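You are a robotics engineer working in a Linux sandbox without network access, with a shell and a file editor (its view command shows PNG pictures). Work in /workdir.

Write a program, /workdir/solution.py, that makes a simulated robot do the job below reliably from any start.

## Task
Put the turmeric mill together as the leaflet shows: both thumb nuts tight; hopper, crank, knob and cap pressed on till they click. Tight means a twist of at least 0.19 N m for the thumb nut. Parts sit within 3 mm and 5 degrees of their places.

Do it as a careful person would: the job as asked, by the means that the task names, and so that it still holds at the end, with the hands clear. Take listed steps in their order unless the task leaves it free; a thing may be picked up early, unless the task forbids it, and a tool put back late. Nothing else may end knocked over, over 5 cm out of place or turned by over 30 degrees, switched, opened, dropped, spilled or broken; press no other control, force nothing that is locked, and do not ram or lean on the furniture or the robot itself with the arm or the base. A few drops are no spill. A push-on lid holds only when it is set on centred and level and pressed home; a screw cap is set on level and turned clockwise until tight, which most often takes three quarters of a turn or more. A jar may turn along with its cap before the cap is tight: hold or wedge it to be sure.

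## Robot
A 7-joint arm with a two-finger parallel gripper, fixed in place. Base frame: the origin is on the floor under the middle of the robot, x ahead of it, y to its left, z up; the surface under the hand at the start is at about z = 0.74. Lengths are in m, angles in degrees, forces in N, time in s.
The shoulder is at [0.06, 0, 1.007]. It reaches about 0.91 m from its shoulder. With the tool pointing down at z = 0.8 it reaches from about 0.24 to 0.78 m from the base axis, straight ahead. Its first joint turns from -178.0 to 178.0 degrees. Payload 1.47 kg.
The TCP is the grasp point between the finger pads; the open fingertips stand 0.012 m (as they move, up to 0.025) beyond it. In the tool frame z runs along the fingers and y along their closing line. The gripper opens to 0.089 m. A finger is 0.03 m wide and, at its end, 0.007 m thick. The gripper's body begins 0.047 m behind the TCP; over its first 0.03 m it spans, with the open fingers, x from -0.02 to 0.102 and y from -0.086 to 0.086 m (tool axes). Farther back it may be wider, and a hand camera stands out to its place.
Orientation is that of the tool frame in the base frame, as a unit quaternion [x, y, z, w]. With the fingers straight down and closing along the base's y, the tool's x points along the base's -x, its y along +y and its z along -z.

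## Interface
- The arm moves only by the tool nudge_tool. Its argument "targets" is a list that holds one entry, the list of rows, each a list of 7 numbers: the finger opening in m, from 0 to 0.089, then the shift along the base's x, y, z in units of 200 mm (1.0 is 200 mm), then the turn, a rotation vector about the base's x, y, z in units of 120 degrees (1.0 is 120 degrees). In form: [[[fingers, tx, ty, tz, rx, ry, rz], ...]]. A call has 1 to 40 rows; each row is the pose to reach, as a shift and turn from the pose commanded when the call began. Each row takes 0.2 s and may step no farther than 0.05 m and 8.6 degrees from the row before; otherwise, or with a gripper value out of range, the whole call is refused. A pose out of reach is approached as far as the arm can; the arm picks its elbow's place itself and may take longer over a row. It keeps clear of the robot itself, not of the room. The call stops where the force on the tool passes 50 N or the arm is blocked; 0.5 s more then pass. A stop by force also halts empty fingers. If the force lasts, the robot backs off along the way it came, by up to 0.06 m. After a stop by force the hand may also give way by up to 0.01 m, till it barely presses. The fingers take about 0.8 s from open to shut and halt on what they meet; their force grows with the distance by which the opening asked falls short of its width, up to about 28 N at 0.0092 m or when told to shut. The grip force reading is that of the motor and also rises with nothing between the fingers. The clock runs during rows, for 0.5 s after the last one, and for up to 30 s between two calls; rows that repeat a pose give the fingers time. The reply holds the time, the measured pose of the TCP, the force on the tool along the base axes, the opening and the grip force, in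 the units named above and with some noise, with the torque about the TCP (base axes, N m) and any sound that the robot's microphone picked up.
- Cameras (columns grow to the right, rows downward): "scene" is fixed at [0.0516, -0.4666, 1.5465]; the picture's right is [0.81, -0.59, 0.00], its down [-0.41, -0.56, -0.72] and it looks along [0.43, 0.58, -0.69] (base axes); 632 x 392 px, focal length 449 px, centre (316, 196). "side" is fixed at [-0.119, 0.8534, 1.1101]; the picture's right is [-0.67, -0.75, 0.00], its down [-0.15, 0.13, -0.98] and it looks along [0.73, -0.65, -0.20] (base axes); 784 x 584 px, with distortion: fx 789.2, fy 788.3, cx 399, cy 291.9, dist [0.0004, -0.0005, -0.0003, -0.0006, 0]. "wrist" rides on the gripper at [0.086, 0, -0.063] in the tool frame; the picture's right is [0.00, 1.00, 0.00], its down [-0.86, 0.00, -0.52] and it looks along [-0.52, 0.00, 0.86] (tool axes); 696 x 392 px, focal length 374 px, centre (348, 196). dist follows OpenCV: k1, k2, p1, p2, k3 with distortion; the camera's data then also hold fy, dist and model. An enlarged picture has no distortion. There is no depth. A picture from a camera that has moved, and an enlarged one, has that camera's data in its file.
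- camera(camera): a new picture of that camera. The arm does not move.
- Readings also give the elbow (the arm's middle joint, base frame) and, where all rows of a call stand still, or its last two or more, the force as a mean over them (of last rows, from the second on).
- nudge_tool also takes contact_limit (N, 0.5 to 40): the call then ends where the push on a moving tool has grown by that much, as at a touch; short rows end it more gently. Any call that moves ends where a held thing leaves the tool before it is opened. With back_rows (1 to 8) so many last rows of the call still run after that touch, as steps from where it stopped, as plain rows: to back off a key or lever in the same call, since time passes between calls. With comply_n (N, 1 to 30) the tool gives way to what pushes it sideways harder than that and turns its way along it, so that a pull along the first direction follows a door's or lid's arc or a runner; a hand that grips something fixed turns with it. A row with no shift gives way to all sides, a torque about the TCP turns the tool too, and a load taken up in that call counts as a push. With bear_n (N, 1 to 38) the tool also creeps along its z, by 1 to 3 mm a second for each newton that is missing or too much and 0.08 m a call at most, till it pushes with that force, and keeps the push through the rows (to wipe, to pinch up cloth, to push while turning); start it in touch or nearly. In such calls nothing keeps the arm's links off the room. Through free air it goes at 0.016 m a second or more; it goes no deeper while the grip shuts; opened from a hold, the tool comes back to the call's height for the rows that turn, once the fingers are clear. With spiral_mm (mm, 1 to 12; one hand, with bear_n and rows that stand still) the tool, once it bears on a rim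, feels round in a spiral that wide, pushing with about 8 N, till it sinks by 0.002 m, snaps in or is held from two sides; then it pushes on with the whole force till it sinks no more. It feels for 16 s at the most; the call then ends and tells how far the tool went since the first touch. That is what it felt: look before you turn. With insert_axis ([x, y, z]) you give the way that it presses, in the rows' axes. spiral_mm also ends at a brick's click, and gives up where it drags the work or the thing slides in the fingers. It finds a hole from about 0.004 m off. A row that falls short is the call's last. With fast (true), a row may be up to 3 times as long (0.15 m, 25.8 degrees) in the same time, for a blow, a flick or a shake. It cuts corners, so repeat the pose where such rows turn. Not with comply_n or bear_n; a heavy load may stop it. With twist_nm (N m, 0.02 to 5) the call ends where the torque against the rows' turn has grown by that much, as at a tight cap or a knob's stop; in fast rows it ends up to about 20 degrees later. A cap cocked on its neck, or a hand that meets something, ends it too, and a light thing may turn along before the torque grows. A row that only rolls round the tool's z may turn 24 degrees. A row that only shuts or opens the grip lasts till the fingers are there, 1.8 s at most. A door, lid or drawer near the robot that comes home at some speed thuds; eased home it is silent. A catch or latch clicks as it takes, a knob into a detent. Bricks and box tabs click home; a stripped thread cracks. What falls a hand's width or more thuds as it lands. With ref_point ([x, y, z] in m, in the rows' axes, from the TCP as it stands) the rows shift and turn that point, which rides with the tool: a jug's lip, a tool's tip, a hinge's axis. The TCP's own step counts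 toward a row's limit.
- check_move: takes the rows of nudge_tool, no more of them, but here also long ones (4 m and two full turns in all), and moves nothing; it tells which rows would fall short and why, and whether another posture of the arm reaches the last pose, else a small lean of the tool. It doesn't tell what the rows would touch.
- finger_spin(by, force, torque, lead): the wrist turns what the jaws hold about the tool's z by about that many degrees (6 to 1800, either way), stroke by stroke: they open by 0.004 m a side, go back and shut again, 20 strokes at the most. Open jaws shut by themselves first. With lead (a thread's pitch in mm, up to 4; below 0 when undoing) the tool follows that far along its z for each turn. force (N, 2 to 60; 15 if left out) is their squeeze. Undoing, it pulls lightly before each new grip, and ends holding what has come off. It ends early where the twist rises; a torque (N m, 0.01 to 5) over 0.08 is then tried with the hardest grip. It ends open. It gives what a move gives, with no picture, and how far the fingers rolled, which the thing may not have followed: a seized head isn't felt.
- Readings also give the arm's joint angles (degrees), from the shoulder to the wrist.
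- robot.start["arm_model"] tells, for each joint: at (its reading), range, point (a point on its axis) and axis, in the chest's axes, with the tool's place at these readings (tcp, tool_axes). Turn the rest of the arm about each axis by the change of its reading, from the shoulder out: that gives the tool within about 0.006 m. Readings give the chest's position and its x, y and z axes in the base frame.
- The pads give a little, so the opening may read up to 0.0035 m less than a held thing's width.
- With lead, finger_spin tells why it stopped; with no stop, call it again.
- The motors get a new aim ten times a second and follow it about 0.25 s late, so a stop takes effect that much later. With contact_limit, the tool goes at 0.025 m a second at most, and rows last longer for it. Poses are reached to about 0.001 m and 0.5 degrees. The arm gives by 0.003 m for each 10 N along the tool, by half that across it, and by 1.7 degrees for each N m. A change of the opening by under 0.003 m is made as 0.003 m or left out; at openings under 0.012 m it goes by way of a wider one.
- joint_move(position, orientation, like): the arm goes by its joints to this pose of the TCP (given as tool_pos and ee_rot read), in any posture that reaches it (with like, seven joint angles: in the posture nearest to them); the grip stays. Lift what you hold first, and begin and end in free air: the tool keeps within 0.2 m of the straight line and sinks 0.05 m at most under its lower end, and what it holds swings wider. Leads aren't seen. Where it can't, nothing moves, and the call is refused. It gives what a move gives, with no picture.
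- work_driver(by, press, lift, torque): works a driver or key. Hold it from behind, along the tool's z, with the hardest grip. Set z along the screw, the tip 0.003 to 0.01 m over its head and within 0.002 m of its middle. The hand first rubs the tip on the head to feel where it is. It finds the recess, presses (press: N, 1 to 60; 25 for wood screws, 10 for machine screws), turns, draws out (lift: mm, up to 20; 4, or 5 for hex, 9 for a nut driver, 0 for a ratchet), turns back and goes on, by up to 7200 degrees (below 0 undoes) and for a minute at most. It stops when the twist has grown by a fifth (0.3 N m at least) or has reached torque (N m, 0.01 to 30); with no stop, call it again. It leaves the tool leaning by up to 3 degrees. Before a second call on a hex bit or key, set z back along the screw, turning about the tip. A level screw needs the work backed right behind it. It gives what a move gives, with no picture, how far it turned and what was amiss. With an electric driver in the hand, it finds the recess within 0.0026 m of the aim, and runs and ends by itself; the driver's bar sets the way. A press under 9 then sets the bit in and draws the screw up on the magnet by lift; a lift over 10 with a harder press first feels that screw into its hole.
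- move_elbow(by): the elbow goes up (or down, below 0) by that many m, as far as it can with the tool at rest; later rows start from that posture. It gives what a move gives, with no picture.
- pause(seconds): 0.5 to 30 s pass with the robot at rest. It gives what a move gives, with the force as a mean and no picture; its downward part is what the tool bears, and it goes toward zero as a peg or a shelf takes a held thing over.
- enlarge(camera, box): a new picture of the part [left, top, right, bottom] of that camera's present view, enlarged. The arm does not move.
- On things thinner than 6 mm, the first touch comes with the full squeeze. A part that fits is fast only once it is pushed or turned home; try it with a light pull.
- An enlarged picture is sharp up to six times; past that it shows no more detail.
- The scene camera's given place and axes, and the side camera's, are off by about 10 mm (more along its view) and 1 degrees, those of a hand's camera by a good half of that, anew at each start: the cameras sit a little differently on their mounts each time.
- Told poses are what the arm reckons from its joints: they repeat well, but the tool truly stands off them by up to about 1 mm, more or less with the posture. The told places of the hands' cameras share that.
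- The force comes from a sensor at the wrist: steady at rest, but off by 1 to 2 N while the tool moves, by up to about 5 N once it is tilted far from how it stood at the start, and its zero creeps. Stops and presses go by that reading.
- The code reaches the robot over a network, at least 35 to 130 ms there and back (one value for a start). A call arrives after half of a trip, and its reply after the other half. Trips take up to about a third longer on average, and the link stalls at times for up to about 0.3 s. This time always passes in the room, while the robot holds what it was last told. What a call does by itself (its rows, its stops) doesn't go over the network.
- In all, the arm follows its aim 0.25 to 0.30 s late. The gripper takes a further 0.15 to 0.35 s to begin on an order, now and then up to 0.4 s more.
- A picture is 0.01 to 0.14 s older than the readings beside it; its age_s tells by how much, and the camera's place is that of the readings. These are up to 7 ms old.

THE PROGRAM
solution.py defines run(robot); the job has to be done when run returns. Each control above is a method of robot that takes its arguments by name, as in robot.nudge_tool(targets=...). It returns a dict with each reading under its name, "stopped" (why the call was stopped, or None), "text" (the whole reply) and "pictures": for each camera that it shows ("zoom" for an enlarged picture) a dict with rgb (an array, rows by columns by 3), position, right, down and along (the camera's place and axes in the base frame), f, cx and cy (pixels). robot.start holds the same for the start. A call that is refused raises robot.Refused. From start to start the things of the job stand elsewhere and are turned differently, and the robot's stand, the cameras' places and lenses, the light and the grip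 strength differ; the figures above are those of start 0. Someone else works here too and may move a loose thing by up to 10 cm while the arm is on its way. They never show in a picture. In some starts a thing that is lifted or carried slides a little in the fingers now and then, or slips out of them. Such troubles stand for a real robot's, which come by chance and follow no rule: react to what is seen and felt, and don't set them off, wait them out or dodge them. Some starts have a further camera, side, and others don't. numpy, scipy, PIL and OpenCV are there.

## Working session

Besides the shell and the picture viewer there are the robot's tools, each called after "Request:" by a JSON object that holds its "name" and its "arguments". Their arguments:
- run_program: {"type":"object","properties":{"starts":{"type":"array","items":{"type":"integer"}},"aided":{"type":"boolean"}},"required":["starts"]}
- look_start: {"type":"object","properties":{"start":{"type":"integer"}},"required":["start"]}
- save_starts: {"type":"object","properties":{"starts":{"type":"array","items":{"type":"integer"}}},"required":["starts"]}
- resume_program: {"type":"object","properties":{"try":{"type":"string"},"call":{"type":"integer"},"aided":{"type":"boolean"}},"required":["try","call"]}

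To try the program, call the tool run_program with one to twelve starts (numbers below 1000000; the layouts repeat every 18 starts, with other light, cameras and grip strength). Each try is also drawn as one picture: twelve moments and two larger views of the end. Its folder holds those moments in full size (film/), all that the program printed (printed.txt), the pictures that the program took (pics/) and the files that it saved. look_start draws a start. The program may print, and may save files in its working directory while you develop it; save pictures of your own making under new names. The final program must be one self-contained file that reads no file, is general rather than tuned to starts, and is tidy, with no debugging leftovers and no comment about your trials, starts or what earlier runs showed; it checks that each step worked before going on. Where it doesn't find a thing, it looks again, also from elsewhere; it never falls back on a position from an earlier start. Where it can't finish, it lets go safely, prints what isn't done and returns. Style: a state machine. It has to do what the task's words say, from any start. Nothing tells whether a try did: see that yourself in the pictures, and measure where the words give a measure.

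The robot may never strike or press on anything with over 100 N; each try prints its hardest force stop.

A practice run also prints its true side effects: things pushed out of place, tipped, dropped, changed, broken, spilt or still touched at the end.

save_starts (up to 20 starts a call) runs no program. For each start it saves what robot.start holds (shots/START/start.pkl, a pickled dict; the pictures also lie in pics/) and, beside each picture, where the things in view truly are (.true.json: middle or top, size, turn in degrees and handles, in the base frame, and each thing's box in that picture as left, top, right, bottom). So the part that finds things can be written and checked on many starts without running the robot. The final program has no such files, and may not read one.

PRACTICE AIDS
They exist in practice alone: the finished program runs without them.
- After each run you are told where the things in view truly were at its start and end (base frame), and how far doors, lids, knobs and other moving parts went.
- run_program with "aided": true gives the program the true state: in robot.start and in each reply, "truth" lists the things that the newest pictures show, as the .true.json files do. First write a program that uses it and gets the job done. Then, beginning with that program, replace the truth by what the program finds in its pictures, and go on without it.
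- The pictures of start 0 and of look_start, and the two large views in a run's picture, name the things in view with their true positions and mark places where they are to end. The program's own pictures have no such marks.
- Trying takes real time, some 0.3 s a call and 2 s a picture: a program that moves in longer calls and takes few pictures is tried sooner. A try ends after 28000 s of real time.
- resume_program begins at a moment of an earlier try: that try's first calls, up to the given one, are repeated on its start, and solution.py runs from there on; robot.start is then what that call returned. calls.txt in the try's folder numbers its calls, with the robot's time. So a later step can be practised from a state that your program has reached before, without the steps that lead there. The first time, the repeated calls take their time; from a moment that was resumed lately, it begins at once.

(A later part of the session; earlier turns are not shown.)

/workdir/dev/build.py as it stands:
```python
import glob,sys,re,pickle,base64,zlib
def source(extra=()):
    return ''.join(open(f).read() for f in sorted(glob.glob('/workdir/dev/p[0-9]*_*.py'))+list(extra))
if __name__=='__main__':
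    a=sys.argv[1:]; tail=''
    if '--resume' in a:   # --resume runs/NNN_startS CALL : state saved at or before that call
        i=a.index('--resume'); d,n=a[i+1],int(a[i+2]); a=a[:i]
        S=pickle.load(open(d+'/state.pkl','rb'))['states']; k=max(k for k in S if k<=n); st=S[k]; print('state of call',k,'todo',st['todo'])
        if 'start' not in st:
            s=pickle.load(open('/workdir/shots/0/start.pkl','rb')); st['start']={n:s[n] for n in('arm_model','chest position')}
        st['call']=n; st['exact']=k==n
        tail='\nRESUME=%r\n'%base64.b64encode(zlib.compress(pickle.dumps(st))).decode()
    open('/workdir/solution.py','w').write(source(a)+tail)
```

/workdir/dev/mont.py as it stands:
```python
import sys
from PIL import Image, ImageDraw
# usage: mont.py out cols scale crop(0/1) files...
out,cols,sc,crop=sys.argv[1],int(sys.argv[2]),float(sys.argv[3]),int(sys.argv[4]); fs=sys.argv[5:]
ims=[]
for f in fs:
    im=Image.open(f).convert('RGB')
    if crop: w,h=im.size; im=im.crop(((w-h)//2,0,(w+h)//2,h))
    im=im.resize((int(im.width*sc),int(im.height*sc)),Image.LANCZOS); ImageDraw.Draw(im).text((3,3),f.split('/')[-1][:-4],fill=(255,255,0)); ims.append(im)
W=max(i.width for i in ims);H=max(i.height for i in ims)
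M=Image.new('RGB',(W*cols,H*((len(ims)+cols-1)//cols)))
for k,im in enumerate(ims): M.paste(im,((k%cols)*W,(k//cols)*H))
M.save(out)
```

```bash
cd /workdir && python3 dev/build.py dev/x_dev.py && grep -c "RESUME=None" solution.py; grep -c "DROP" solution.py; cat dev/sm.py
```

```text
1
0
import sys,re,glob,numpy as np
for d in sorted(glob.glob(f'/workdir/runs/{sys.argv[1]}_*'),key=lambda s:int(s.split('start')[-1])):
    L=open(d+'/log.txt').read()
    F=[np.linalg.norm(np.array(m.split(),float)) for m in re.findall(r'F \[(.*?)\]',L)]
    cur=None; snaps=[]; tw=[]; notes=[]; sights={}
    for l in L.splitlines():
        m=re.match(r'== pick (.*) #',l)
        if m: cur=m[1]
        if 'snap' in l or 'click' in l and 'heard' in l: snaps.append(cur[:3])
        if 'finger' in l and 'twist' in l: tw.append(re.search(r'\[(.*?)\]',l)[1].split()[2])
        if 'sight [' in l: sights[cur]=sights.get(cur,0)+1
        if 'crack' in l or 'thud' in l or 'HIGH' in l or 'take_again' in l or 'turn_crank' in l or 'put_back' in l: notes.append(cur[:6]+':'+re.search('crack|thud|HIGH|take_again|turn_crank|put_back',l)[0])
    print(d.split('_')[-1],'snaps',','.join(snaps),'twist',tw,'maxF',round(max(F)),'picks',L.count('== pick'),'resight',{k:v for k,v in sights.items() if v>1+(k=='thumb nut')},*notes,re.search(r'cpu \S+ todo \d+',L)[0] if 'END' in L else '')
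```

Request:
{"name": "run_program", "arguments": {"starts": [18,19,20,23,24,25,27,29,30,31,32,33]}}

```text
start 18: the program ran to its end; ended at 1098 s after 507 calls; force stops 0; side effects: none; picture: runs/034_start18/film.png
truly, at the start (base frame, m): catch scoop middle [0.491, 0.313, 0.757], turned 116.0 degrees; six-sided ring burr middle [0.75, 0.221, 0.757], turned 54.0 degrees; mill spindle middle [0.64, 0.37, 0.808], turned -66.0 degrees; brass spacer middle [0.593, 0.512, 0.746], turned -42.0 degrees; cone burr middle [0.622, 0.243, 0.753], turned 93.0 degrees; feed auger middle [0.483, 0.004, 0.75], turned 173.0 degrees; bearing bridge middle [0.388, -0.062, 0.745], turned 84.0 degrees; flanged bush middle [0.431, -0.23, 0.749], turned 44.0 degrees; fineness ring middle [0.58, -0.215, 0.745], turned 170.0 degrees; brass hopper middle [0.799, 0.068, 0.762], turned 54.0 degrees; thumb nut middle [0.707, 0.135, 0.747], turned -96.0 degrees; thumb nut middle [0.569, -0.068, 0.747], turned 69.0 degrees; mill crank middle [0.496, 0.155, 0.752], turned -82.0 degrees; crank knob middle [0.553, 0.019, 0.753], turned -95.0 degrees; red spindle cap middle [0.714, -0.13, 0.747], turned 6.0 degrees
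truly, at the end (base frame, m): catch scoop middle [0.598, 0.125, 0.767], turned -90.0 degrees; six-sided ring burr middle [0.618, 0.125, 0.819], turned 90.0 degrees; mill spindle middle [0.618, 0.125, 0.861], turned -7.0 degrees; brass spacer middle [0.618, 0.125, 0.814], turned -8.0 degrees; cone burr middle [0.618, 0.125, 0.833], turned -111.0 degrees; feed auger middle [0.618, 0.125, 0.857], turned -98.0 degrees; bearing bridge middle [0.618, 0.125, 0.879], turned -90.0 degrees; flanged bush middle [0.618, 0.125, 0.884], turned 157.0 degrees; fineness ring middle [0.618, 0.125, 0.898], turned -84.0 degrees; brass hopper middle [0.618, 0.125, 0.842], turned 142.0 degrees; thumb nut middle [0.618, 0.075, 0.891], turned -43.0 degrees; thumb nut middle [0.618, 0.175, 0.891], turned 150.0 degrees; mill crank middle [0.618, 0.093, 0.916], turned -90.0 degrees; crank knob middle [0.618, 0.058, 0.931], turned 22.0 degrees; red spindle cap middle [0.619, 0.124, 0.924], turned 111.0 degrees
The mill is put together.

start 19: the program ran to its end; ended at 1013 s after 485 calls; force stops 0; side effects: none; picture: runs/034_start19/film.png
truly, at the start (base frame, m): catch scoop middle [0.43, 0.236, 0.757], turned -81.0 degrees; six-sided ring burr middle [0.526, 0.56, 0.757], turned 14.0 degrees; mill spindle middle [0.681, 0.337, 0.808], turned -74.0 degrees; brass spacer middle [0.537, 0.423, 0.746], turned -18.0 degrees; cone burr middle [0.684, 0.451, 0.753], turned 15.0 degrees; feed auger middle [0.48, 0.407, 0.75], turned -21.0 degrees; bearing bridge middle [0.719, 0.175, 0.745], turned -110.0 degrees; flanged bush middle [0.52, 0.139, 0.749], turned 36.0 degrees; fineness ring middle [0.387, 0.101, 0.745], turned 87.0 degrees; brass hopper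 middle [0.56, -0.188, 0.762], turned -81.0 degrees; thumb nut middle [0.735, -0.077, 0.747], turned 2.0 degrees; thumb nut middle [0.763, -0.263, 0.747], turned -156.0 degrees; mill crank middle [0.526, -0.089, 0.752], turned 159.0 degrees; crank knob middle [0.438, -0.166, 0.753], turned 24.0 degrees; red spindle cap middle [0.735, -0.032, 0.747], turned -173.0 degrees
truly, at the end (base frame, m): catch scoop middle [0.595, 0.125, 0.767], turned -90.0 degrees; six-sided ring burr middle [0.618, 0.125, 0.819], turned 30.0 degrees; mill spindle middle [0.618, 0.125, 0.861], turned -15.0 degrees; brass spacer middle [0.618, 0.125, 0.814], turned 45.0 degrees; cone burr middle [0.618, 0.125, 0.833], turned 59.0 degrees; feed auger middle [0.618, 0.125, 0.857], turned 20.0 degrees; bearing bridge middle [0.618, 0.125, 0.879], turned -90.0 degrees; flanged bush middle [0.618, 0.125, 0.884], turned 113.0 degrees; fineness ring middle [0.618, 0.125, 0.898], turned 157.0 degrees; brass hopper middle [0.618, 0.125, 0.842], turned 23.0 degrees; thumb nut middle [0.618, 0.175, 0.891], turned 177.0 degrees; thumb nut middle [0.618, 0.075, 0.891], turned -82.0 degrees; mill crank middle [0.618, 0.093, 0.916], turned -90.0 degrees; crank knob middle [0.618, 0.058, 0.932], turned 180.0 degrees; red spindle cap middle [0.618, 0.124, 0.924], turned -84.0 degrees
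The mill is put together.

start 20: the program ran to its end; ended at 1154 s after 576 calls; force stops 0; side effects: none; picture: runs/034_start20/film.png
truly, at the start (base frame, m): catch scoop middle [0.71, 0.231, 0.757], turned 73.0 degrees; six-sided ring burr middle [0.592, 0.187, 0.757], turned 41.0 degrees; mill spindle middle [0.648, 0.345, 0.808], turned -90.0 degrees; brass spacer middle [0.749, 0.37, 0.746], turned 42.0 degrees; cone burr middle [0.553, 0.372, 0.753], turned 151.0 degrees; feed auger middle [0.532, 0.101, 0.75], turned 14.0 degrees; bearing bridge middle [0.554, -0.328, 0.745], turned -31.0 degrees; flanged bush middle [0.485, 0.107, 0.749], turned -61.0 degrees; fineness ring middle [0.67, -0.351, 0.745], turned 147.0 degrees; brass hopper middle [0.549, -0.164, 0.762], turned -10.0 degrees; thumb nut middle [0.453, -0.241, 0.747], turned -95.0 degrees; thumb nut middle [0.415, 0.033, 0.747], turned 33.0 degrees; mill crank middle [0.672, -0.06, 0.752], turned -61.0 degrees; crank knob middle [0.737, -0.212, 0.753], turned 32.0 degrees; red spindle cap middle [0.531, 0.037, 0.747], turned 0.0 degrees
truly, at the end (base frame, m): catch scoop middle [0.598, 0.075, 0.767], turned -90.0 degrees; six-sided ring burr middle [0.618, 0.075, 0.819], turned -150.0 degrees; mill spindle middle [0.618, 0.075, 0.861], turned -31.0 degrees; brass spacer middle [0.618, 0.075, 0.814], turned 126.0 degrees; cone burr middle [0.618, 0.075, 0.833], turned -161.0 degrees; feed auger middle [0.618, 0.075, 0.857], turned 19.0 degrees; bearing bridge middle [0.618, 0.075, 0.879], turned 90.0 degrees; flanged bush middle [0.618, 0.075, 0.884], turned -9.0 degrees; fineness ring middle [0.618, 0.075, 0.898], turned -87.0 degrees; brass hopper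 middle [0.618, 0.075, 0.842], turned 95.0 degrees; thumb nut middle [0.618, 0.125, 0.891], turned 4.0 degrees; thumb nut middle [0.618, 0.025, 0.891], turned 98.0 degrees; mill crank middle [0.618, 0.043, 0.916], turned -91.0 degrees; crank knob middle [0.617, 0.008, 0.931], turned -135.0 degrees; red spindle cap middle [0.618, 0.074, 0.924], turned 104.0 degrees
! 228 scoop the scoop does not slide in
! 482 bridge what the fingers met is not as wide as the bridge
The mill is put together.

start 23: the program ran to its end; ended at 1110 s after 489 calls; force stops 0; side effects: none; picture: runs/034_start23/film.png
truly, at the start (base frame, m): catch scoop middle [0.556, 0.185, 0.757], turned 114.0 degrees; six-sided ring burr middle [0.435, 0.008, 0.757], turned 66.0 degrees; mill spindle middle [0.554, 0.32, 0.808], turned -78.0 degrees; brass spacer middle [0.694, 0.202, 0.746], turned -8.0 degrees; cone burr middle [0.705, 0.285, 0.753], turned 64.0 degrees; feed auger middle [0.702, 0.072, 0.75], turned 151.0 degrees; bearing bridge middle [0.498, -0.248, 0.745], turned 65.0 degrees; flanged bush middle [0.506, 0.061, 0.749], turned 40.0 degrees; fineness ring middle [0.625, -0.113, 0.745], turned -65.0 degrees; brass hopper middle [0.767, -0.393, 0.762], turned -8.0 degrees; thumb nut middle [0.697, 0.15, 0.747], turned 142.0 degrees; thumb nut middle [0.709, -0.006, 0.747], turned -170.0 degrees; mill crank middle [0.773, -0.003, 0.752], turned 84.0 degrees; crank knob middle [0.642, -0.347, 0.753], turned -106.0 degrees; red spindle cap middle [0.691, -0.257, 0.747], turned 122.0 degrees
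truly, at the end (base frame, m): catch scoop middle [0.595, 0.025, 0.767], turned -89.0 degrees; six-sided ring burr middle [0.618, 0.024, 0.819], turned 150.0 degrees; mill spindle middle [0.441, 0.125, 0.745], turned 160.0 degrees; brass spacer middle [0.618, 0.026, 0.814], turned 17.0 degrees; cone burr middle [0.618, 0.023, 0.833], turned 104.0 degrees; feed auger middle [0.618, 0.025, 0.857], turned -114.0 degrees; bearing bridge middle [0.617, 0.025, 0.879], turned 90.0 degrees; flanged bush middle [0.617, 0.025, 0.884], turned 102.0 degrees; fineness ring middle [0.625, -0.113, 0.745], turned -65.0 degrees; brass hopper middle [0.618, 0.025, 0.842], turned 128.0 degrees; thumb nut middle [0.618, 0.075, 0.891], turned -103.0 degrees; thumb nut middle [0.755, 0.126, 0.747], turned -56.0 degrees; mill crank middle [0.773, -0.003, 0.752], turned 84.0 degrees; crank knob middle [0.642, -0.347, 0.753], turned -106.0 degrees; red spindle cap middle [0.691, -0.257, 0.747], turned 122.0 degrees; mill leaflet middle [0.855, 0.318, 0.873], turned -87.0 degrees
! 406 bridge the arm was stopped on its way (stopped in row 40: the held thing left
! 745 thumb nut what the fingers met is not as wide as the thumb nut
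! 780 thumb nut what the fingers met is not as wide as the thumb nut
! 796 thumb nut there is no way to take the thumb nut
! 843 thumb nut there is no way to take the thumb nut
! 889 thumb nut there is no way to take the thumb nut
! 937 thumb nut there is no way to take the thumb nut
! 984 thumb nut there is no way to take the thumb nut
! 1030 thumb nut there is no way to take the thumb nut
! 1078 thumb nut there is no way to take the thumb nut
Stopped: there is no way to take the thumb nut. Not done: thumb nut, fineness ring, crank, cap, knob.

start 24: the program ran to its end; ended at 1081 s after 509 calls; force stops 0; side effects: none; picture: runs/034_start24/film.png
truly, at the start (base frame, m): catch scoop middle [0.456, 0.073, 0.757], turned 59.0 degrees; six-sided ring burr middle [0.629, 0.327, 0.757], turned -42.0 degrees; mill spindle middle [0.644, 0.194, 0.808], turned -97.0 degrees; brass spacer middle [0.703, 0.277, 0.746], turned -159.0 degrees; cone burr middle [0.574, 0.432, 0.753], turned -135.0 degrees; feed auger middle [0.728, 0.164, 0.75], turned -99.0 degrees; bearing bridge middle [0.517, -0.065, 0.745], turned -81.0 degrees; flanged bush middle [0.707, -0.147, 0.749], turned -80.0 degrees; fineness ring middle [0.683, -0.437, 0.745], turned -76.0 degrees; brass hopper middle [0.881, -0.098, 0.762], turned -23.0 degrees; thumb nut middle [0.769, -0.238, 0.747], turned 152.0 degrees; thumb nut middle [0.893, -0.223, 0.747], turned 53.0 degrees; mill crank middle [0.633, -0.145, 0.752], turned 81.0 degrees; crank knob middle [0.709, -0.32, 0.753], turned -29.0 degrees; red spindle cap middle [0.429, -0.164, 0.747], turned -123.0 degrees; spindle holder middle [0.644, 0.194, 0.755], turned -97.0 degrees
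truly, at the end (base frame, m): catch scoop middle [0.648, 0.025, 0.767], turned -90.0 degrees; six-sided ring burr middle [0.668, 0.025, 0.819], turned -29.0 degrees; mill spindle middle [0.668, 0.025, 0.861], turned -23.0 degrees; brass spacer middle [0.668, 0.025, 0.814], turned -102.0 degrees; cone burr middle [0.668, 0.025, 0.833], turned -89.0 degrees; feed auger middle [0.668, 0.025, 0.857], turned -63.0 degrees; bearing bridge middle [0.668, 0.025, 0.879], turned 90.0 degrees; flanged bush middle [0.668, 0.025, 0.884], turned 22.0 degrees; fineness ring middle [0.668, 0.025, 0.898], turned 43.0 degrees; brass hopper middle [0.668, 0.025, 0.842], turned 97.0 degrees; thumb nut middle [0.668, 0.075, 0.891], turned -126.0 degrees; thumb nut middle [0.668, -0.025, 0.891], turned -87.0 degrees; mill crank middle [0.667, -0.007, 0.916], turned -92.0 degrees; crank knob middle [0.666, -0.042, 0.931], turned -180.0 degrees; red spindle cap middle [0.668, 0.024, 0.924], turned -4.0 degrees; spindle holder middle [0.644, 0.194, 0.755], turned -97.0 degrees
The mill is put together.

start 25: the program ran to its end; ended at 1242 s after 615 calls; force stops 0; side effects: none; picture: runs/034_start25/film.png
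truly, at the start (base frame, m): catch scoop middle [0.445, 0.01, 0.757], turned 115.0 degrees; six-sided ring burr middle [0.606, -0.061, 0.757], turned 78.0 degrees; mill spindle middle [0.572, 0.381, 0.808], turned -72.0 degrees; brass spacer middle [0.31, 0.258, 0.746], turned 126.0 degrees; cone burr middle [0.465, 0.298, 0.753], turned -156.0 degrees; feed auger middle [0.595, 0.554, 0.75], turned 166.0 degrees; bearing bridge middle [0.671, 0.242, 0.745], turned 96.0 degrees; flanged bush middle [0.712, -0.231, 0.749], turned 87.0 degrees; fineness ring middle [0.568, -0.252, 0.745], turned -66.0 degrees; brass hopper middle [0.556, -0.163, 0.762], turned 111.0 degrees; thumb nut middle [0.415, 0.228, 0.747], turned -5.0 degrees; thumb nut middle [0.544, -0.312, 0.747], turned 5.0 degrees; mill crank middle [0.437, -0.333, 0.752], turned -55.0 degrees; crank knob middle [0.42, -0.092, 0.753], turned -47.0 degrees; red spindle cap middle [0.887, -0.127, 0.747], turned 109.0 degrees
truly, at the end (base frame, m): catch scoop middle [0.597, 0.075, 0.767], turned -90.0 degrees; six-sided ring burr middle [0.618, 0.075, 0.819], turned 90.0 degrees; mill spindle middle [0.618, 0.075, 0.861], turned -12.0 degrees; brass spacer middle [0.618, 0.075, 0.814], turned 168.0 degrees; cone burr middle [0.618, 0.075, 0.833], turned -110.0 degrees; feed auger middle [0.618, 0.075, 0.857], turned -171.0 degrees; bearing bridge middle [0.618, 0.075, 0.879], turned 90.0 degrees; flanged bush middle [0.618, 0.075, 0.884], turned -173.0 degrees; fineness ring middle [0.618, 0.075, 0.898], turned 48.0 degrees; brass hopper middle [0.618, 0.075, 0.842], turned -145.0 degrees; thumb nut middle [0.618, 0.125, 0.891], turned 39.0 degrees; thumb nut middle [0.618, 0.025, 0.891], turned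 51.0 degrees; mill crank middle [0.618, 0.043, 0.916], turned -90.0 degrees; crank knob middle [0.618, 0.008, 0.931], turned 45.0 degrees; red spindle cap middle [0.618, 0.074, 0.924], turned -156.0 degrees
! 253 auger the arm was stopped on its way (stopped in row 20: the held thing left
! 482 thumb nut the arm was stopped on its way (stopped in row 10: the held thing left
! 1089 cap the arm was stopped on its way (stopped in row 12: the held thing left
The mill is put together.

start 27: the program ran to its end; ended at 1078 s after 517 calls; force stops 0; side effects: none; picture: runs/034_start27/film.png
truly, at the start (base frame, m): catch scoop middle [0.531, 0.39, 0.757], turned 42.0 degrees; six-sided ring burr middle [0.579, 0.568, 0.757], turned 111.0 degrees; mill spindle middle [0.691, 0.378, 0.808], turned -63.0 degrees; brass spacer middle [0.494, 0.296, 0.746], turned 11.0 degrees; cone burr middle [0.486, 0.209, 0.753], turned 86.0 degrees; feed auger middle [0.67, 0.172, 0.75], turned 172.0 degrees; bearing bridge middle [0.759, -0.136, 0.745], turned -100.0 degrees; flanged bush middle [0.554, -0.127, 0.749], turned 70.0 degrees; fineness ring middle [0.391, 0.073, 0.745], turned 73.0 degrees; brass hopper middle [0.724, -0.323, 0.762], turned -177.0 degrees; thumb nut middle [0.707, 0.093, 0.747], turned -123.0 degrees; thumb nut middle [0.657, -0.147, 0.747], turned 94.0 degrees; mill crank middle [0.484, 0.109, 0.752], turned 137.0 degrees; crank knob middle [0.599, -0.348, 0.753], turned -11.0 degrees; red spindle cap middle [0.575, -0.277, 0.747], turned 39.0 degrees
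truly, at the end (base frame, m): catch scoop middle [0.598, 0.075, 0.767], turned -90.0 degrees; six-sided ring burr middle [0.618, 0.075, 0.819], turned 150.0 degrees; mill spindle middle [0.618, 0.075, 0.861], turned -5.0 degrees; brass spacer middle [0.618, 0.075, 0.814], turned 53.0 degrees; cone burr middle [0.618, 0.075, 0.833], turned 164.0 degrees; feed auger middle [0.618, 0.075, 0.857], turned -161.0 degrees; bearing bridge middle [0.618, 0.075, 0.879], turned 90.0 degrees; flanged bush middle [0.619, 0.075, 0.884], turned 180.0 degrees; fineness ring middle [0.619, 0.074, 0.898], turned 154.0 degrees; brass hopper middle [0.618, 0.075, 0.842], turned -58.0 degrees; thumb nut middle [0.618, 0.025, 0.891], turned -83.0 degrees; thumb nut middle [0.618, 0.125, 0.891], turned -175.0 degrees; mill crank middle [0.618, 0.042, 0.916], turned -91.0 degrees; crank knob middle [0.617, 0.008, 0.931], turned -180.0 degrees; red spindle cap middle [0.618, 0.074, 0.924], turned 157.0 degrees
! 76 ring burr the arm was stopped on its way (stopped in row 17: the held thing left
The mill is put together.

start 29: the program ran to its end; ended at 1028 s after 501 calls; force stops 0; side effects: none; picture: runs/034_start29/film.png
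truly, at the start (base frame, m): catch scoop middle [0.537, 0.351, 0.757], turned -49.0 degrees; six-sided ring burr middle [0.371, 0.237, 0.757], turned -47.0 degrees; mill spindle middle [0.671, 0.305, 0.808], turned -57.0 degrees; brass spacer middle [0.694, 0.465, 0.746], turned -133.0 degrees; cone burr middle [0.431, 0.252, 0.753], turned 117.0 degrees; feed auger middle [0.777, 0.181, 0.75], turned 109.0 degrees; bearing bridge middle [0.48, -0.238, 0.745], turned 153.0 degrees; flanged bush middle [0.445, -0.006, 0.749], turned 96.0 degrees; fineness ring middle [0.543, -0.367, 0.745], turned 61.0 degrees; brass hopper middle [0.655, -0.118, 0.762], turned 44.0 degrees; thumb nut middle [0.78, -0.18, 0.747], turned -119.0 degrees; thumb nut middle [0.514, -0.005, 0.747], turned -176.0 degrees; mill crank middle [0.478, 0.047, 0.752], turned -8.0 degrees; crank knob middle [0.492, -0.065, 0.753], turned -151.0 degrees; red spindle cap middle [0.67, -0.264, 0.747], turned 79.0 degrees
truly, at the end (base frame, m): catch scoop middle [0.598, 0.075, 0.767], turned -90.0 degrees; six-sided ring burr middle [0.618, 0.075, 0.819], turned -30.0 degrees; mill spindle middle [0.618, 0.075, 0.861], turned 3.0 degrees; brass spacer middle [0.618, 0.075, 0.814], turned -59.0 degrees; cone burr middle [0.618, 0.075, 0.833], turned 174.0 degrees; feed auger middle [0.618, 0.075, 0.857], turned 163.0 degrees; bearing bridge middle [0.618, 0.075, 0.879], turned -90.0 degrees; flanged bush middle [0.618, 0.075, 0.884], turned 180.0 degrees; fineness ring middle [0.618, 0.075, 0.898], turned -169.0 degrees; brass hopper middle [0.618, 0.075, 0.842], turned 149.0 degrees; thumb nut middle [0.618, 0.125, 0.891], turned -48.0 degrees; thumb nut middle [0.618, 0.025, 0.891], turned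 -33.0 degrees; mill crank middle [0.618, 0.043, 0.916], turned -91.0 degrees; crank knob middle [0.617, 0.008, 0.931], turned -118.0 degrees; red spindle cap middle [0.618, 0.074, 0.924], turned -161.0 degrees
The mill is put together.

start 30: the program ran to its end; ended at 1106 s after 555 calls; force stops 0; side effects: none; picture: runs/034_start30/film.png
truly, at the start (base frame, m): catch scoop middle [0.469, 0.484, 0.757], turned -49.0 degrees; six-sided ring burr middle [0.684, 0.387, 0.757], turned 37.0 degrees; mill spindle middle [0.687, 0.285, 0.808], turned -74.0 degrees; brass spacer middle [0.482, 0.34, 0.746], turned -81.0 degrees; cone burr middle [0.71, 0.131, 0.753], turned -74.0 degrees; feed auger middle [0.562, 0.447, 0.75], turned -42.0 degrees; bearing bridge middle [0.46, 0.074, 0.745], turned -42.0 degrees; flanged bush middle [0.537, -0.031, 0.749], turned 121.0 degrees; fineness ring middle [0.478, -0.136, 0.745], turned -23.0 degrees; brass hopper middle [0.766, 0.048, 0.762], turned -103.0 degrees; thumb nut middle [0.538, 0.232, 0.747], turned 66.0 degrees; thumb nut middle [0.555, -0.127, 0.747], turned 41.0 degrees; mill crank middle [0.674, -0.174, 0.752], turned 24.0 degrees; crank knob middle [0.785, -0.064, 0.753], turned -56.0 degrees; red spindle cap middle [0.759, -0.142, 0.747], turned 153.0 degrees
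truly, at the end (base frame, m): catch scoop middle [0.598, 0.125, 0.767], turned -90.0 degrees; six-sided ring burr middle [0.618, 0.125, 0.819], turned 89.0 degrees; mill spindle middle [0.618, 0.125, 0.861], turned -15.0 degrees; brass spacer middle [0.618, 0.125, 0.814], turned -24.0 degrees; cone burr middle [0.618, 0.125, 0.833], turned 47.0 degrees; feed auger middle [0.618, 0.125, 0.857], turned 9.0 degrees; bearing bridge middle [0.618, 0.125, 0.879], turned 90.0 degrees; flanged bush middle [0.619, 0.125, 0.884], turned -157.0 degrees; fineness ring middle [0.619, 0.124, 0.898], turned 97.0 degrees; brass hopper middle [0.618, 0.125, 0.842], turned -27.0 degrees; thumb nut middle [0.618, 0.175, 0.891], turned 106.0 degrees; thumb nut middle [0.618, 0.075, 0.891], turned 125.0 degrees; mill crank middle [0.618, 0.092, 0.916], turned -90.0 degrees; crank knob middle [0.618, 0.058, 0.931], turned 20.0 degrees; red spindle cap middle [0.619, 0.124, 0.924], turned -116.0 degrees; spindle holder middle [0.687, 0.285, 0.755], turned -74.0 degrees
! 75 ring burr the ring burr slipped out of the fingers
! 115 ring burr the arm was stopped on its way (stopped in row 18: the held thing left
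The mill is put together.

start 31: the program ran to its end; ended at 1014 s after 472 calls; force stops 0; side effects: none; picture: runs/034_start31/film.png
truly, at the start (base frame, m): catch scoop middle [0.585, 0.337, 0.757], turned -94.0 degrees; six-sided ring burr middle [0.437, 0.397, 0.757], turned 160.0 degrees; mill spindle middle [0.73, 0.274, 0.808], turned -85.0 degrees; brass spacer middle [0.652, 0.164, 0.746], turned -45.0 degrees; cone burr middle [0.699, 0.368, 0.753], turned 112.0 degrees; feed auger middle [0.565, 0.024, 0.75], turned 8.0 degrees; bearing bridge middle [0.634, -0.306, 0.745], turned 118.0 degrees; flanged bush middle [0.797, -0.015, 0.749], turned 155.0 degrees; fineness ring middle [0.847, -0.171, 0.745], turned -110.0 degrees; brass hopper middle [0.494, -0.098, 0.762], turned 15.0 degrees; thumb nut middle [0.784, 0.07, 0.747], turned 125.0 degrees; thumb nut middle [0.582, -0.099, 0.747], turned 48.0 degrees; mill crank middle [0.668, -0.127, 0.752], turned 78.0 degrees; crank knob middle [0.622, -0.426, 0.753], turned -10.0 degrees; red spindle cap middle [0.422, -0.218, 0.747], turned -74.0 degrees
truly, at the end (base frame, m): catch scoop middle [0.648, 0.025, 0.767], turned -90.0 degrees; six-sided ring burr middle [0.668, 0.025, 0.819], turned 150.0 degrees; mill spindle middle [0.668, 0.024, 0.861], turned -12.0 degrees; brass spacer middle [0.668, 0.025, 0.814], turned 1.0 degrees; cone burr middle [0.668, 0.025, 0.833], turned 167.0 degrees; feed auger middle [0.668, 0.024, 0.857], turned 80.0 degrees; bearing bridge middle [0.668, 0.025, 0.879], turned -90.0 degrees; flanged bush middle [0.668, 0.024, 0.884], turned -92.0 degrees; fineness ring middle [0.668, 0.024, 0.898], turned 3.0 degrees; brass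 hopper middle [0.668, 0.025, 0.842], turned 119.0 degrees; thumb nut middle [0.668, -0.025, 0.891], turned -14.0 degrees; thumb nut middle [0.668, 0.075, 0.891], turned 138.0 degrees; mill crank middle [0.668, -0.008, 0.916], turned -90.0 degrees; crank knob middle [0.668, -0.043, 0.931], turned 0.0 degrees; red spindle cap middle [0.668, 0.023, 0.924], turned 44.0 degrees
The mill is put together.

start 32: the program ran to its end; ended at 1225 s after 637 calls; force stops 0; side effects: none; picture: runs/034_start32/film.png
truly, at the start (base frame, m): catch scoop middle [0.49, 0.404, 0.757], turned -176.0 degrees; six-sided ring burr middle [0.451, 0.249, 0.757], turned -149.0 degrees; mill spindle middle [0.681, 0.439, 0.808], turned -84.0 degrees; brass spacer middle [0.595, 0.409, 0.746], turned 53.0 degrees; cone burr middle [0.715, 0.28, 0.753], turned 13.0 degrees; feed auger middle [0.53, 0.299, 0.75], turned 3.0 degrees; bearing bridge middle [0.721, -0.313, 0.745], turned 51.0 degrees; flanged bush middle [0.532, 0.072, 0.749], turned 12.0 degrees; fineness ring middle [0.464, -0.004, 0.745], turned 31.0 degrees; brass hopper middle [0.531, -0.161, 0.762], turned -52.0 degrees; thumb nut middle [0.723, 0.09, 0.747], turned -20.0 degrees; thumb nut middle [0.41, 0.099, 0.747], turned -69.0 degrees; mill crank middle [0.757, -0.032, 0.752], turned 84.0 degrees; crank knob middle [0.665, -0.038, 0.753], turned 91.0 degrees; red spindle cap middle [0.462, -0.282, 0.747], turned 153.0 degrees
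truly, at the end (base frame, m): catch scoop middle [0.598, 0.125, 0.767], turned -90.0 degrees; six-sided ring burr middle [0.618, 0.125, 0.819], turned -149.0 degrees; mill spindle middle [0.618, 0.125, 0.861], turned -24.0 degrees; brass spacer middle [0.618, 0.125, 0.814], turned 114.0 degrees; cone burr middle [0.618, 0.125, 0.833], turned 74.0 degrees; feed auger middle [0.618, 0.125, 0.857], turned 70.0 degrees; bearing bridge middle [0.618, 0.126, 0.879], turned 90.0 degrees; flanged bush middle [0.619, 0.125, 0.884], turned 21.0 degrees; fineness ring middle [0.619, 0.125, 0.898], turned 120.0 degrees; brass hopper middle [0.618, 0.125, 0.842], turned 50.0 degrees; thumb nut middle [0.618, 0.175, 0.891], turned 69.0 degrees; thumb nut middle [0.618, 0.075, 0.891], turned 42.0 degrees; mill crank middle [0.618, 0.093, 0.916], turned -90.0 degrees; crank knob middle [0.618, 0.059, 0.932], turned -120.0 degrees; red spindle cap middle [0.619, 0.125, 0.924], turned 23.0 degrees
! 134 scoop the scoop does not slide in
! 332 hopper the hopper slipped out of the fingers
! 687 thumb nut the thumb nut slipped out of the fingers
! 1015 cap the cap slipped out of the fingers
The mill is put together.

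start 33: the program ran to its end; ended at 1021 s after 470 calls; force stops 0; side effects: none; picture: runs/034_start33/film.png
truly, at the start (base frame, m): catch scoop middle [0.679, 0.02, 0.757], turned 29.0 degrees; six-sided ring burr middle [0.649, 0.367, 0.757], turned -83.0 degrees; mill spindle middle [0.667, 0.481, 0.808], turned -115.0 degrees; brass spacer middle [0.542, 0.453, 0.746], turned 65.0 degrees; cone burr middle [0.72, 0.384, 0.753], turned 72.0 degrees; feed auger middle [0.49, 0.243, 0.75], turned -5.0 degrees; bearing bridge middle [0.498, 0.032, 0.745], turned -168.0 degrees; flanged bush middle [0.549, 0.109, 0.749], turned -80.0 degrees; fineness ring middle [0.574, -0.103, 0.745], turned -115.0 degrees; brass hopper middle [0.775, 0.231, 0.762], turned 89.0 degrees; thumb nut middle [0.566, 0.197, 0.747], turned 81.0 degrees; thumb nut middle [0.516, -0.244, 0.747], turned -87.0 degrees; mill crank middle [0.395, 0.159, 0.752], turned 140.0 degrees; crank knob middle [0.701, -0.15, 0.753], turned -82.0 degrees; red spindle cap middle [0.493, -0.131, 0.747], turned -170.0 degrees
truly, at the end (base frame, m): catch scoop middle [0.648, 0.175, 0.767], turned -90.0 degrees; six-sided ring burr middle [0.668, 0.175, 0.819], turned -28.0 degrees; mill spindle middle [0.668, 0.175, 0.861], turned -70.0 degrees; brass spacer middle [0.668, 0.175, 0.814], turned 117.0 degrees; cone burr middle [0.668, 0.175, 0.833], turned 128.0 degrees; feed auger middle [0.668, 0.175, 0.857], turned 57.0 degrees; bearing bridge middle [0.668, 0.175, 0.879], turned -90.0 degrees; flanged bush middle [0.669, 0.175, 0.884], turned -66.0 degrees; fineness ring middle [0.669, 0.175, 0.898], turned -11.0 degrees; brass hopper middle [0.668, 0.175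, 0.842], turned 162.0 degrees; thumb nut middle [0.668, 0.125, 0.891], turned 100.0 degrees; thumb nut middle [0.668, 0.225, 0.891], turned 13.0 degrees; mill crank middle [0.668, 0.143, 0.916], turned -91.0 degrees; crank knob middle [0.668, 0.108, 0.932], turned 15.0 degrees; red spindle cap middle [0.669, 0.174, 0.924], turned -65.0 degrees
The mill is put together.
```

```bash
cd /workdir && python3 dev/sm.py 034 | cut -c1-220; for s in 19 23 20 32 18; do echo "== $s"; sed -n '/slide_in/,/measure scoop/p' runs/034_start$s/log.txt | grep -v "route\|inhand" | cut -c1-130 | head -14; grep "measure scoop" runs/034_start$s/log.txt | tail -1; done
```

```text
start18 snaps hop,cra,cap,kno twist ['146.8', '144.8'] maxF 21 picks 19 resight {'bush': 2, 'thumb nut': 3} thumb :HIGH cpu 66.78 todo 0
start19 snaps hop,cra,cap,kno twist ['142.6', '143.5'] maxF 21 picks 19 resight {} cpu 57.6 todo 0
start20 snaps hop,cra,cap,kno twist ['144.1', '145.8'] maxF 27 picks 23 resight {'scoop': 2} scoop:put_back cpu 74.05 todo 0
start23 snaps hop twist ['146.4'] maxF 19 picks 18 resight {} bridge:thud cpu 374.07 todo 5
start24 snaps hop,cra,cap,kno twist ['143.1', '142.9'] maxF 17 picks 20 resight {'thumb nut': 3} cpu 70.28 todo 0
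start25 snaps hop,cra,cap,kno twist ['143.9', '144.9'] maxF 26 picks 24 resight {'thumb nut': 3} knob:turn_crank cpu 94.23 todo 0
start27 snaps hop,cra,cap,kno twist ['140.7', '142.'] maxF 36 picks 19 resight {} thumb :HIGH knob:turn_crank cpu 64.19 todo 0
start29 snaps hop,cra,cap,kno twist ['142.9', '145.3'] maxF 24 picks 19 resight {} knob:turn_crank cpu 61.15 todo 0
start30 snaps hop,cra,cap,kno twist ['145.2', '144.2'] maxF 31 picks 23 resight {} knob:turn_crank cpu 78.37 todo 0
start31 snaps hop,cra,cap,kno twist ['143.3', '144.5'] maxF 25 picks 18 resight {} thumb :HIGH cpu 71.22 todo 0
start32 snaps hop,cra,cap,kno twist ['145.9', '145.2'] maxF 26 picks 23 resight {'scoop': 2} scoop:put_back knob:turn_crank cpu 88.65 todo 0
start33 snaps hop,cra,cap,kno twist ['144.5', '144.2'] maxF 27 picks 17 resight {} knob:turn_crank cpu 59.41 todo 0
== 19
  slide_in scoop #82 t 130.2
  sight [ 0.18  0.6  10.41] [0.85] s010
   #87 nudge_ 3 t 136.7 [ -0.4 -59.9  12.9] F [ 0.  -0.1 -0.1] w 14.1  
   #88 nudge_ 6 t 140.2 [-0.1  2.8 12.8] F [ 0.   0.  -0.1] w 14.1  
   #89 nudge_ 3 t 141.5 [-0.2  2.8 12.3] F [0.1 0.  0.7] w 14.1 stopped in row 3: the force on the tool changed by as much a 
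  measure scoop 1 [-0.69 -0.76  0.  ] [-0.   0.   0.9] 0.41 s011
  measure scoop 2 [ 0.66 -0.7   0.11] [-0.1  0.  -1. ] 0.47 s078
== 23
  slide_in scoop #96 t 147.8
  sight [0.06 0.9  9.95] [0.89] s012
   #101 nudge_ 3 t 156.4 [  0.5 -59.7  11.7] F [ 0.   0.1 -0.3] w 14.0  
   #102 nudge_ 6 t 159.9 [-0.2  1.4 11.3] F [-2.6  0.4  0. ] w 14.0  
   #103 nudge_ 3 t 161.1 [ 0.2  1.5 10.2] F [-4.2  0.5  1.6] w 14.0  
  measure scoop 1 [ 0.19 -0.56  0.  ] [-0.  -0.   0.2] 0.71 s013
  measure scoop 1 [ 0.19 -0.56  0.  ] [-0.  -0.   0.2] 0.71 s013
== 20
  slide_in scoop #126 t 200.9
  sight [-0.26  0.66  9.98] [0.93] s016
   #131 nudge_ 3 t 208.8 [ -0.8 -69.8  11.7] F [-1.3  0.   0.4] w 14.0 stopped in row 4: the force on the tool changed by as much 
   #133 nudge_ 3 t 211.2 [  1.6 -69.7  12.1] F [-1.   0.1  0.1] w 14.0 stopped in row 4: the force on the tool changed by as much 
   #135 nudge_ 3 t 213.7 [ -1.6 -69.9  12.2] F [-1.   0.3 -0.4] w 14.0 stopped in row 4: the force on the tool changed by as much 
   #137 nudge_ 3 t 216.2 [  1.4 -69.9  11.2] F [-1.1  0.1  0.2] w 14.0 stopped in row 4: the force on the tool changed by as much 
   #139 nudge_ 3 t 218.8 [ -1.7 -69.9  12.5] F [-1.3 -0.1  0.3] w 14.0 stopped in row 4: the force on the tool changed by as much 
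   #141 nudge_ 3 t 221.3 [  1.8 -69.7  12. ] F [-1.1  0.1  0.1] w 14.0 stopped in row 4: the force on the tool changed by as much 
   #143 nudge_ 3 t 223.9 [ -2.8 -70.1  12. ] F [-0.9  0.  -0.3] w 14.0 stopped in row 4: the force on the tool changed by as much 
   #145 nudge_ 3 t 226.4 [  3.  -69.8  12.7] F [-0.9  0.3  0. ] w 14.0 stopped in row 4: the force on the tool changed by as much 
   #147 nudge_ 3 t 228.9 [ -3.1 -70.1  11.4] F [-0.9  0.2 -0.4] w 14.0 stopped in row 4: the force on the tool changed by as much 
!! recover the scoop does not slide in #147 228.9 [ -3.1 -70.1  11.4]
  put_back scoop #147 t 228.9
  set_down scoop #147 t 228.9
  measure scoop 1 [ 1.05 -0.01  0.  ] [ 0.  -0.1 -0. ] 0.75 s087
== 32
  slide_in scoop #67 t 107.1
  sight [-0.07  0.07  9.85] [0.93] s008
   #72 nudge_ 3 t 114.5 [ -0.  -70.3  12.1] F [-0.3 -0.2  0.2] w 14.1 stopped in row 4: the force on the tool changed by as much a
   #74 nudge_ 3 t 116.9 [  1.4 -70.4  11.6] F [-0.5 -0.4 -0.1] w 14.1 stopped in row 4: the force on the tool changed by as much a
   #76 nudge_ 3 t 119.4 [ -1.3 -70.6  11.4] F [-0.5 -0.6 -0.2] w 14.1 stopped in row 4: the force on the tool changed by as much a
   #78 nudge_ 3 t 121.9 [  1.2 -70.4  11.4] F [-0.6 -0.3 -0.3] w 14.1 stopped in row 4: the force on the tool changed by as much a
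   #80 nudge_ 3 t 124.4 [ -1.9 -70.3  11.6] F [-1.  -0.2 -0.6] w 14.1 stopped in row 4: the force on the tool changed by as much a
   #82 nudge_ 3 t 126.9 [  2.5 -70.3  12.1] F [-1.2  0.  -0.4] w 14.1 stopped in row 4: the force on the tool changed by as much a
   #84 nudge_ 3 t 129.4 [ -3.3 -70.3  12.1] F [-1.  -0.1 -0.3] w 14.1 stopped in row 4: the force on the tool changed by as much a
   #86 nudge_ 3 t 132.0 [  4.2 -70.1  11.3] F [-0.5 -0.2 -0.6] w 14.1 stopped in row 4: the force on the tool changed by as much a
   #88 nudge_ 3 t 134.6 [ -3.8 -70.1  12. ] F [-1.2 -0.3 -0.2] w 14.1 stopped in row 4: the force on the tool changed by as much a
!! recover the scoop does not slide in #88 134.6 [ -3.8 -70.1  12. ]
  put_back scoop #88 t 134.6
  set_down scoop #88 t 134.6
  measure scoop 1 [ 0.99 -0.29  0.  ] [ 0.  -0.1 -0.1] 0.77 s097
== 18
  slide_in scoop #82 t 133.8
  sight [-0.58  0.64  9.85] [0.89] s010
   #87 nudge_ 3 t 144.6 [ -0.9 -59.5  12.1] F [-0.2  0.2 -0.3] w 14.1  
   #88 nudge_ 6 t 148.1 [-0.7  0.9 11.4] F [-4.3  0.2  0.4] w 14.1  
   #89 nudge_ 3 t 149.6 [-0.5  0.8 10.2] F [-1.   0.1  0.4] w 14.1 stopped in row 3: the force on the tool changed by as much a 
  measure scoop 1 [ 0.24 -0.31  0.  ] [ 0.  -0.3  0.1] 0.74 s011
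  measure scoop 1 [ 0.14 -0.14  0.  ] [-0.  -0.2 -0. ] 0.78 s084
```

```bash
cd /workdir && sed -n '/== pick spindle/,/== pick cone/p' runs/034_start23/log.txt | cut -c1-170; grep "sight\|!!" runs/034_start23/log.txt | cut -c1-120 | head -16; sed -n '/== pick thumb nut.*t [67]/,$p' runs/034_start23/log.txt | cut -c1-170 | head -24
```

```text
== pick spindle #109 t 169.4 [0.553, 0.321, 0.745] tilt 0 lean 0 cost 0.42 seat
  found [ 1.19  0.14 -0.  ] [ 0.2  0.1 -0. ] 0.78 s014
   #116 nudge_ 5 t 179.6 [-295.4  -63.8   89.7] F [-0.1 -0.1  0.2] w 25.9  
  lower_in spindle #118 t 182.5
  route 7 22 z 167 cpu 0.24
  inhand [ 0.36  0.06 -0.  ] [0. 0. 0.] 0.45 [ -0.1  -0.  109.6] s015
  sight [-0.25 -0.25 95.95] [0.67] s016
   #123 nudge_ 6 t 192.2 [-0.5 -0.8 56.1] F [-1.5  1.   0. ] w 10.1  
  measure spindle 1 [ 0.19 -0.22  0.  ] [-0. -0. -0.] 0.43 s017
  measure spindle 2 [ 0.07 -0.06 -0.05] [-0.   0.1  0. ] 0.38 s018
  measure spindle 3 [ 0.59 -0.08 -0.08] [-0.2  0.1  0. ] 0.32 s019
== pick spacer #137 t 210.1 [0.696, 0.203, 0.741] tilt 0 lean 0 cost 0.94 seat
  found [-0.03  0.17 -0.01] [0. 0. 0.] 0.87 s020
   #145 nudge_ 5 t 221.1 [-176.6   76.4    1.7] F [0.  0.2 0.2] w 32.0  
  lower_in spacer #147 t 224.2
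  route 1 20 z 107 cpu 0.07
  inhand [ 0.12 -0.14  0.  ] [-0. -0.  0.] 0.83 [ -0.2  -0.8 199. ] s021
  sight [ -0.19  -0.21 184.94] [0.73, 0.39] s022
   #153 nudge_ 6 t 235.1 [ -0.1  -0.  119.8] F [-0.2  0.  -0.2] w 15.8  
  measure spacer 1 [0.37 0.03 0.  ] [ 0. -0.  0.] 0.97 s023
== pick cone burr #159 t 241.4 [0.706, 0.285, 0.741] tilt 0 lean 0 cost 0.84 seat
  sight [-0.19  0.15 88.13] [0.66] s004
  sight [0.06 0.9  9.95] [0.89] s012
  sight [-0.25 -0.25 95.95] [0.67] s016
  sight [ -0.19  -0.21 184.94] [0.73, 0.39] s022
  sight [ -0.05  -0.28 185.14] [0.75, 0.44] s026
  sight [ -0.3   -0.3  184.89] [0.74, 0.47] s031
  sight [ -0.24  -0.49 184.86] [0.75] s037
!! recover the arm was stopped on its way (stopped in row 40: the held thing left the tool; the commanded pose is now th
  sight [ -0.11  -0.52 184.92] [0.68, 0.29] s047
  sight [ -0.21  -0.38 185.  ] [0.69, 0.07] s052
  sight [-50.18  -0.04 157.9 ] [0.67] s057
!! recover what the fingers met is not as wide as the thumb nut #380 745.1 [-104.4  124.2   12.7]
!! recover what the fingers met is not as wide as the thumb nut #400 780.6 [-102.3  132.3   14.3]
!! recover there is no way to take the thumb nut #410 796.6 [-106.1  126.2  104.7]
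!! recover there is no way to take the thumb nut #423 843.1 [-104.2  133.1  104.4]
!! recover there is no way to take the thumb nut #436 889.7 [-103.9  132.8  104.8]
== pick thumb nut #356 t 696.9 [0.739, 0.129, 0.741] tilt 0 lean 0 cost 3.05 seat
  stock + thumb nut(0.74,0.13)0.36 - thumb nut(0.74,0.13)0.21 s059
  found [-0.47 -0.54 -0.04] [0. 0. 0.] 0.55 s060
  study thumb nut #370 [0.738, 0.132, 0.748] tilt 0 -> 180  0.43 s061
== pick thumb nut #370 t 720.0 [0.738, 0.132, 0.755] tilt 180 lean -35 cost 6.18 [0.62 0.19 0.75]
  found [ 0.24 -0.04 -0.11] [0. 0. 0.] 0.76 s062
   #378 nudge_ 5 t 742.1 [-104.1  124.2   10.5] F [ 0.  -0.2  0. ] w 41.0  
   #379 nudge_ t 743.9 [-104.3  124.5   12.2] F [-0.3 -0.2  0.4] w 10.1 stopped in row 2: the held thing left the tool; the commande 
!! recover what the fingers met is not as wide as the thumb nut #380 745.1 [-104.4  124.2   12.7]
  study thumb nut #390 [0.748, 0.129, 0.748] tilt 180 -> 180  0.41 s063
== pick thumb nut #390 t 759.2 [0.748, 0.129, 0.755] tilt 180 lean 55 cost 8.23 [0.63 0.18 0.75]
  found [-0.02 -0.03 -0.02] [0. 0. 0.] 0.79 s064
   #398 nudge_ 5 t 777.1 [-101.9  132.4   14.9] F [ 0.3 -0.1  0. ] w 41.0  
!! recover what the fingers met is not as wide as the thumb nut #400 780.6 [-102.3  132.3   14.3]
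  study thumb nut #410 [0.755, 0.126, 0.748] tilt 180 -> 180  0.45 s065
!! recover there is no way to take the thumb nut #410 796.6 [-106.1  126.2  104.7]
  search  #411 t 827.9
  stock + thumb nut(0.76,0.13)0.82 -  s066
  study thumb nut #423 [0.756, 0.126, 0.748] tilt 0 -> 180  0.5 s067
!! recover there is no way to take the thumb nut #423 843.1 [-104.2  133.1  104.4]
  search  #424 t 874.4
  stock + thumb nut(0.76,0.13,T180)0.85 -  s068
  study thumb nut #436 [0.756, 0.126, 0.748] tilt 180 -> 180  0.47 s069
!! recover there is no way to take the thumb nut #436 889.7 [-103.9  132.8  104.8]
```

```bash
cd /workdir && R=runs/034_start; python3 dev/mont.py pics/t.png 4 0.75 1 ${R}23/s014* ${R}23/s015* ${R}23/s017* ${R}23/s018* ${R}23/s019* ${R}23/s022* ${R}23/s026* ${R}23/s031* ${R}23/s062* ${R}23/s064* ${R}19/s011* ${R}19/s078*; sed -n '/== pick bridge/,/== pick bush/p' runs/034_start23/log.txt | grep -v "^   #" | cut -c1-200 | head -24
```

```text
== pick bridge #249 t 384.3 [0.499, -0.247, 0.741] tilt 0 lean 0 cost 0.97 seat
  found [ 0.04  0.13 -0.11] [ 0.  0. -0.] 0.7 s040
  lower_in bridge #258 t 398.4
  route 1 44 z 69 cpu 0.14
!! recover the arm was stopped on its way (stopped in row 40: the held thing left the tool; the commanded pose is now the measured one) #259 406.9 [ 72.2  65.4 211.9]
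  search bridge #261 t 409.8
  stock + bridge(0.71,-0.08)0.80 thumb nut(0.74,0.13)0.62 - thumb nut(0.71,-0.01)0.40 s041
  study bridge #272 [0.707, -0.079, 0.751] tilt 0 -> 5 LEANING 0.58 s042
== pick bridge #272 t 424.1 [0.707, -0.079, 0.746] tilt 5 lean 0 cost 1.39 [ 0.53 -0.24  0.74]
  set_down bridge #279 t 435.2
  route 1 17 z 73 cpu 0.04
  inhand [-0.41 -0.37  0.  ] [-0. -0.  0.] 0.53 [265.  -86.9  15.1] s043
  study bridge #291 [0.533, -0.242, 0.746] tilt 0 -> 0  0.61 s044
== pick bridge #291 t 452.4 [0.533, -0.242, 0.741] tilt 0 lean 0 cost 0.62 seat
  found [-0.02  0.08 -0.19] [0. 0. 0.] 0.67 s045
  lower_in bridge #300 t 463.3
  route 1 37 z 69 cpu 0.11
  inhand [ 0.51 -0.18  0.  ] [-0.   0.1 -0. ] 0.67 [ -1.   23.7 212.7] s046
  sight [ -0.11  -0.52 184.92] [0.68, 0.29] s047
  measure bridge 1 [-0.46 -0.36  0.  ] [0.2 0.  0.2] 0.69 s048
== pick bush #312 t 484.2 [0.427, 0.098, 0.741] tilt 0 lean 0 cost 0.79 seat
```

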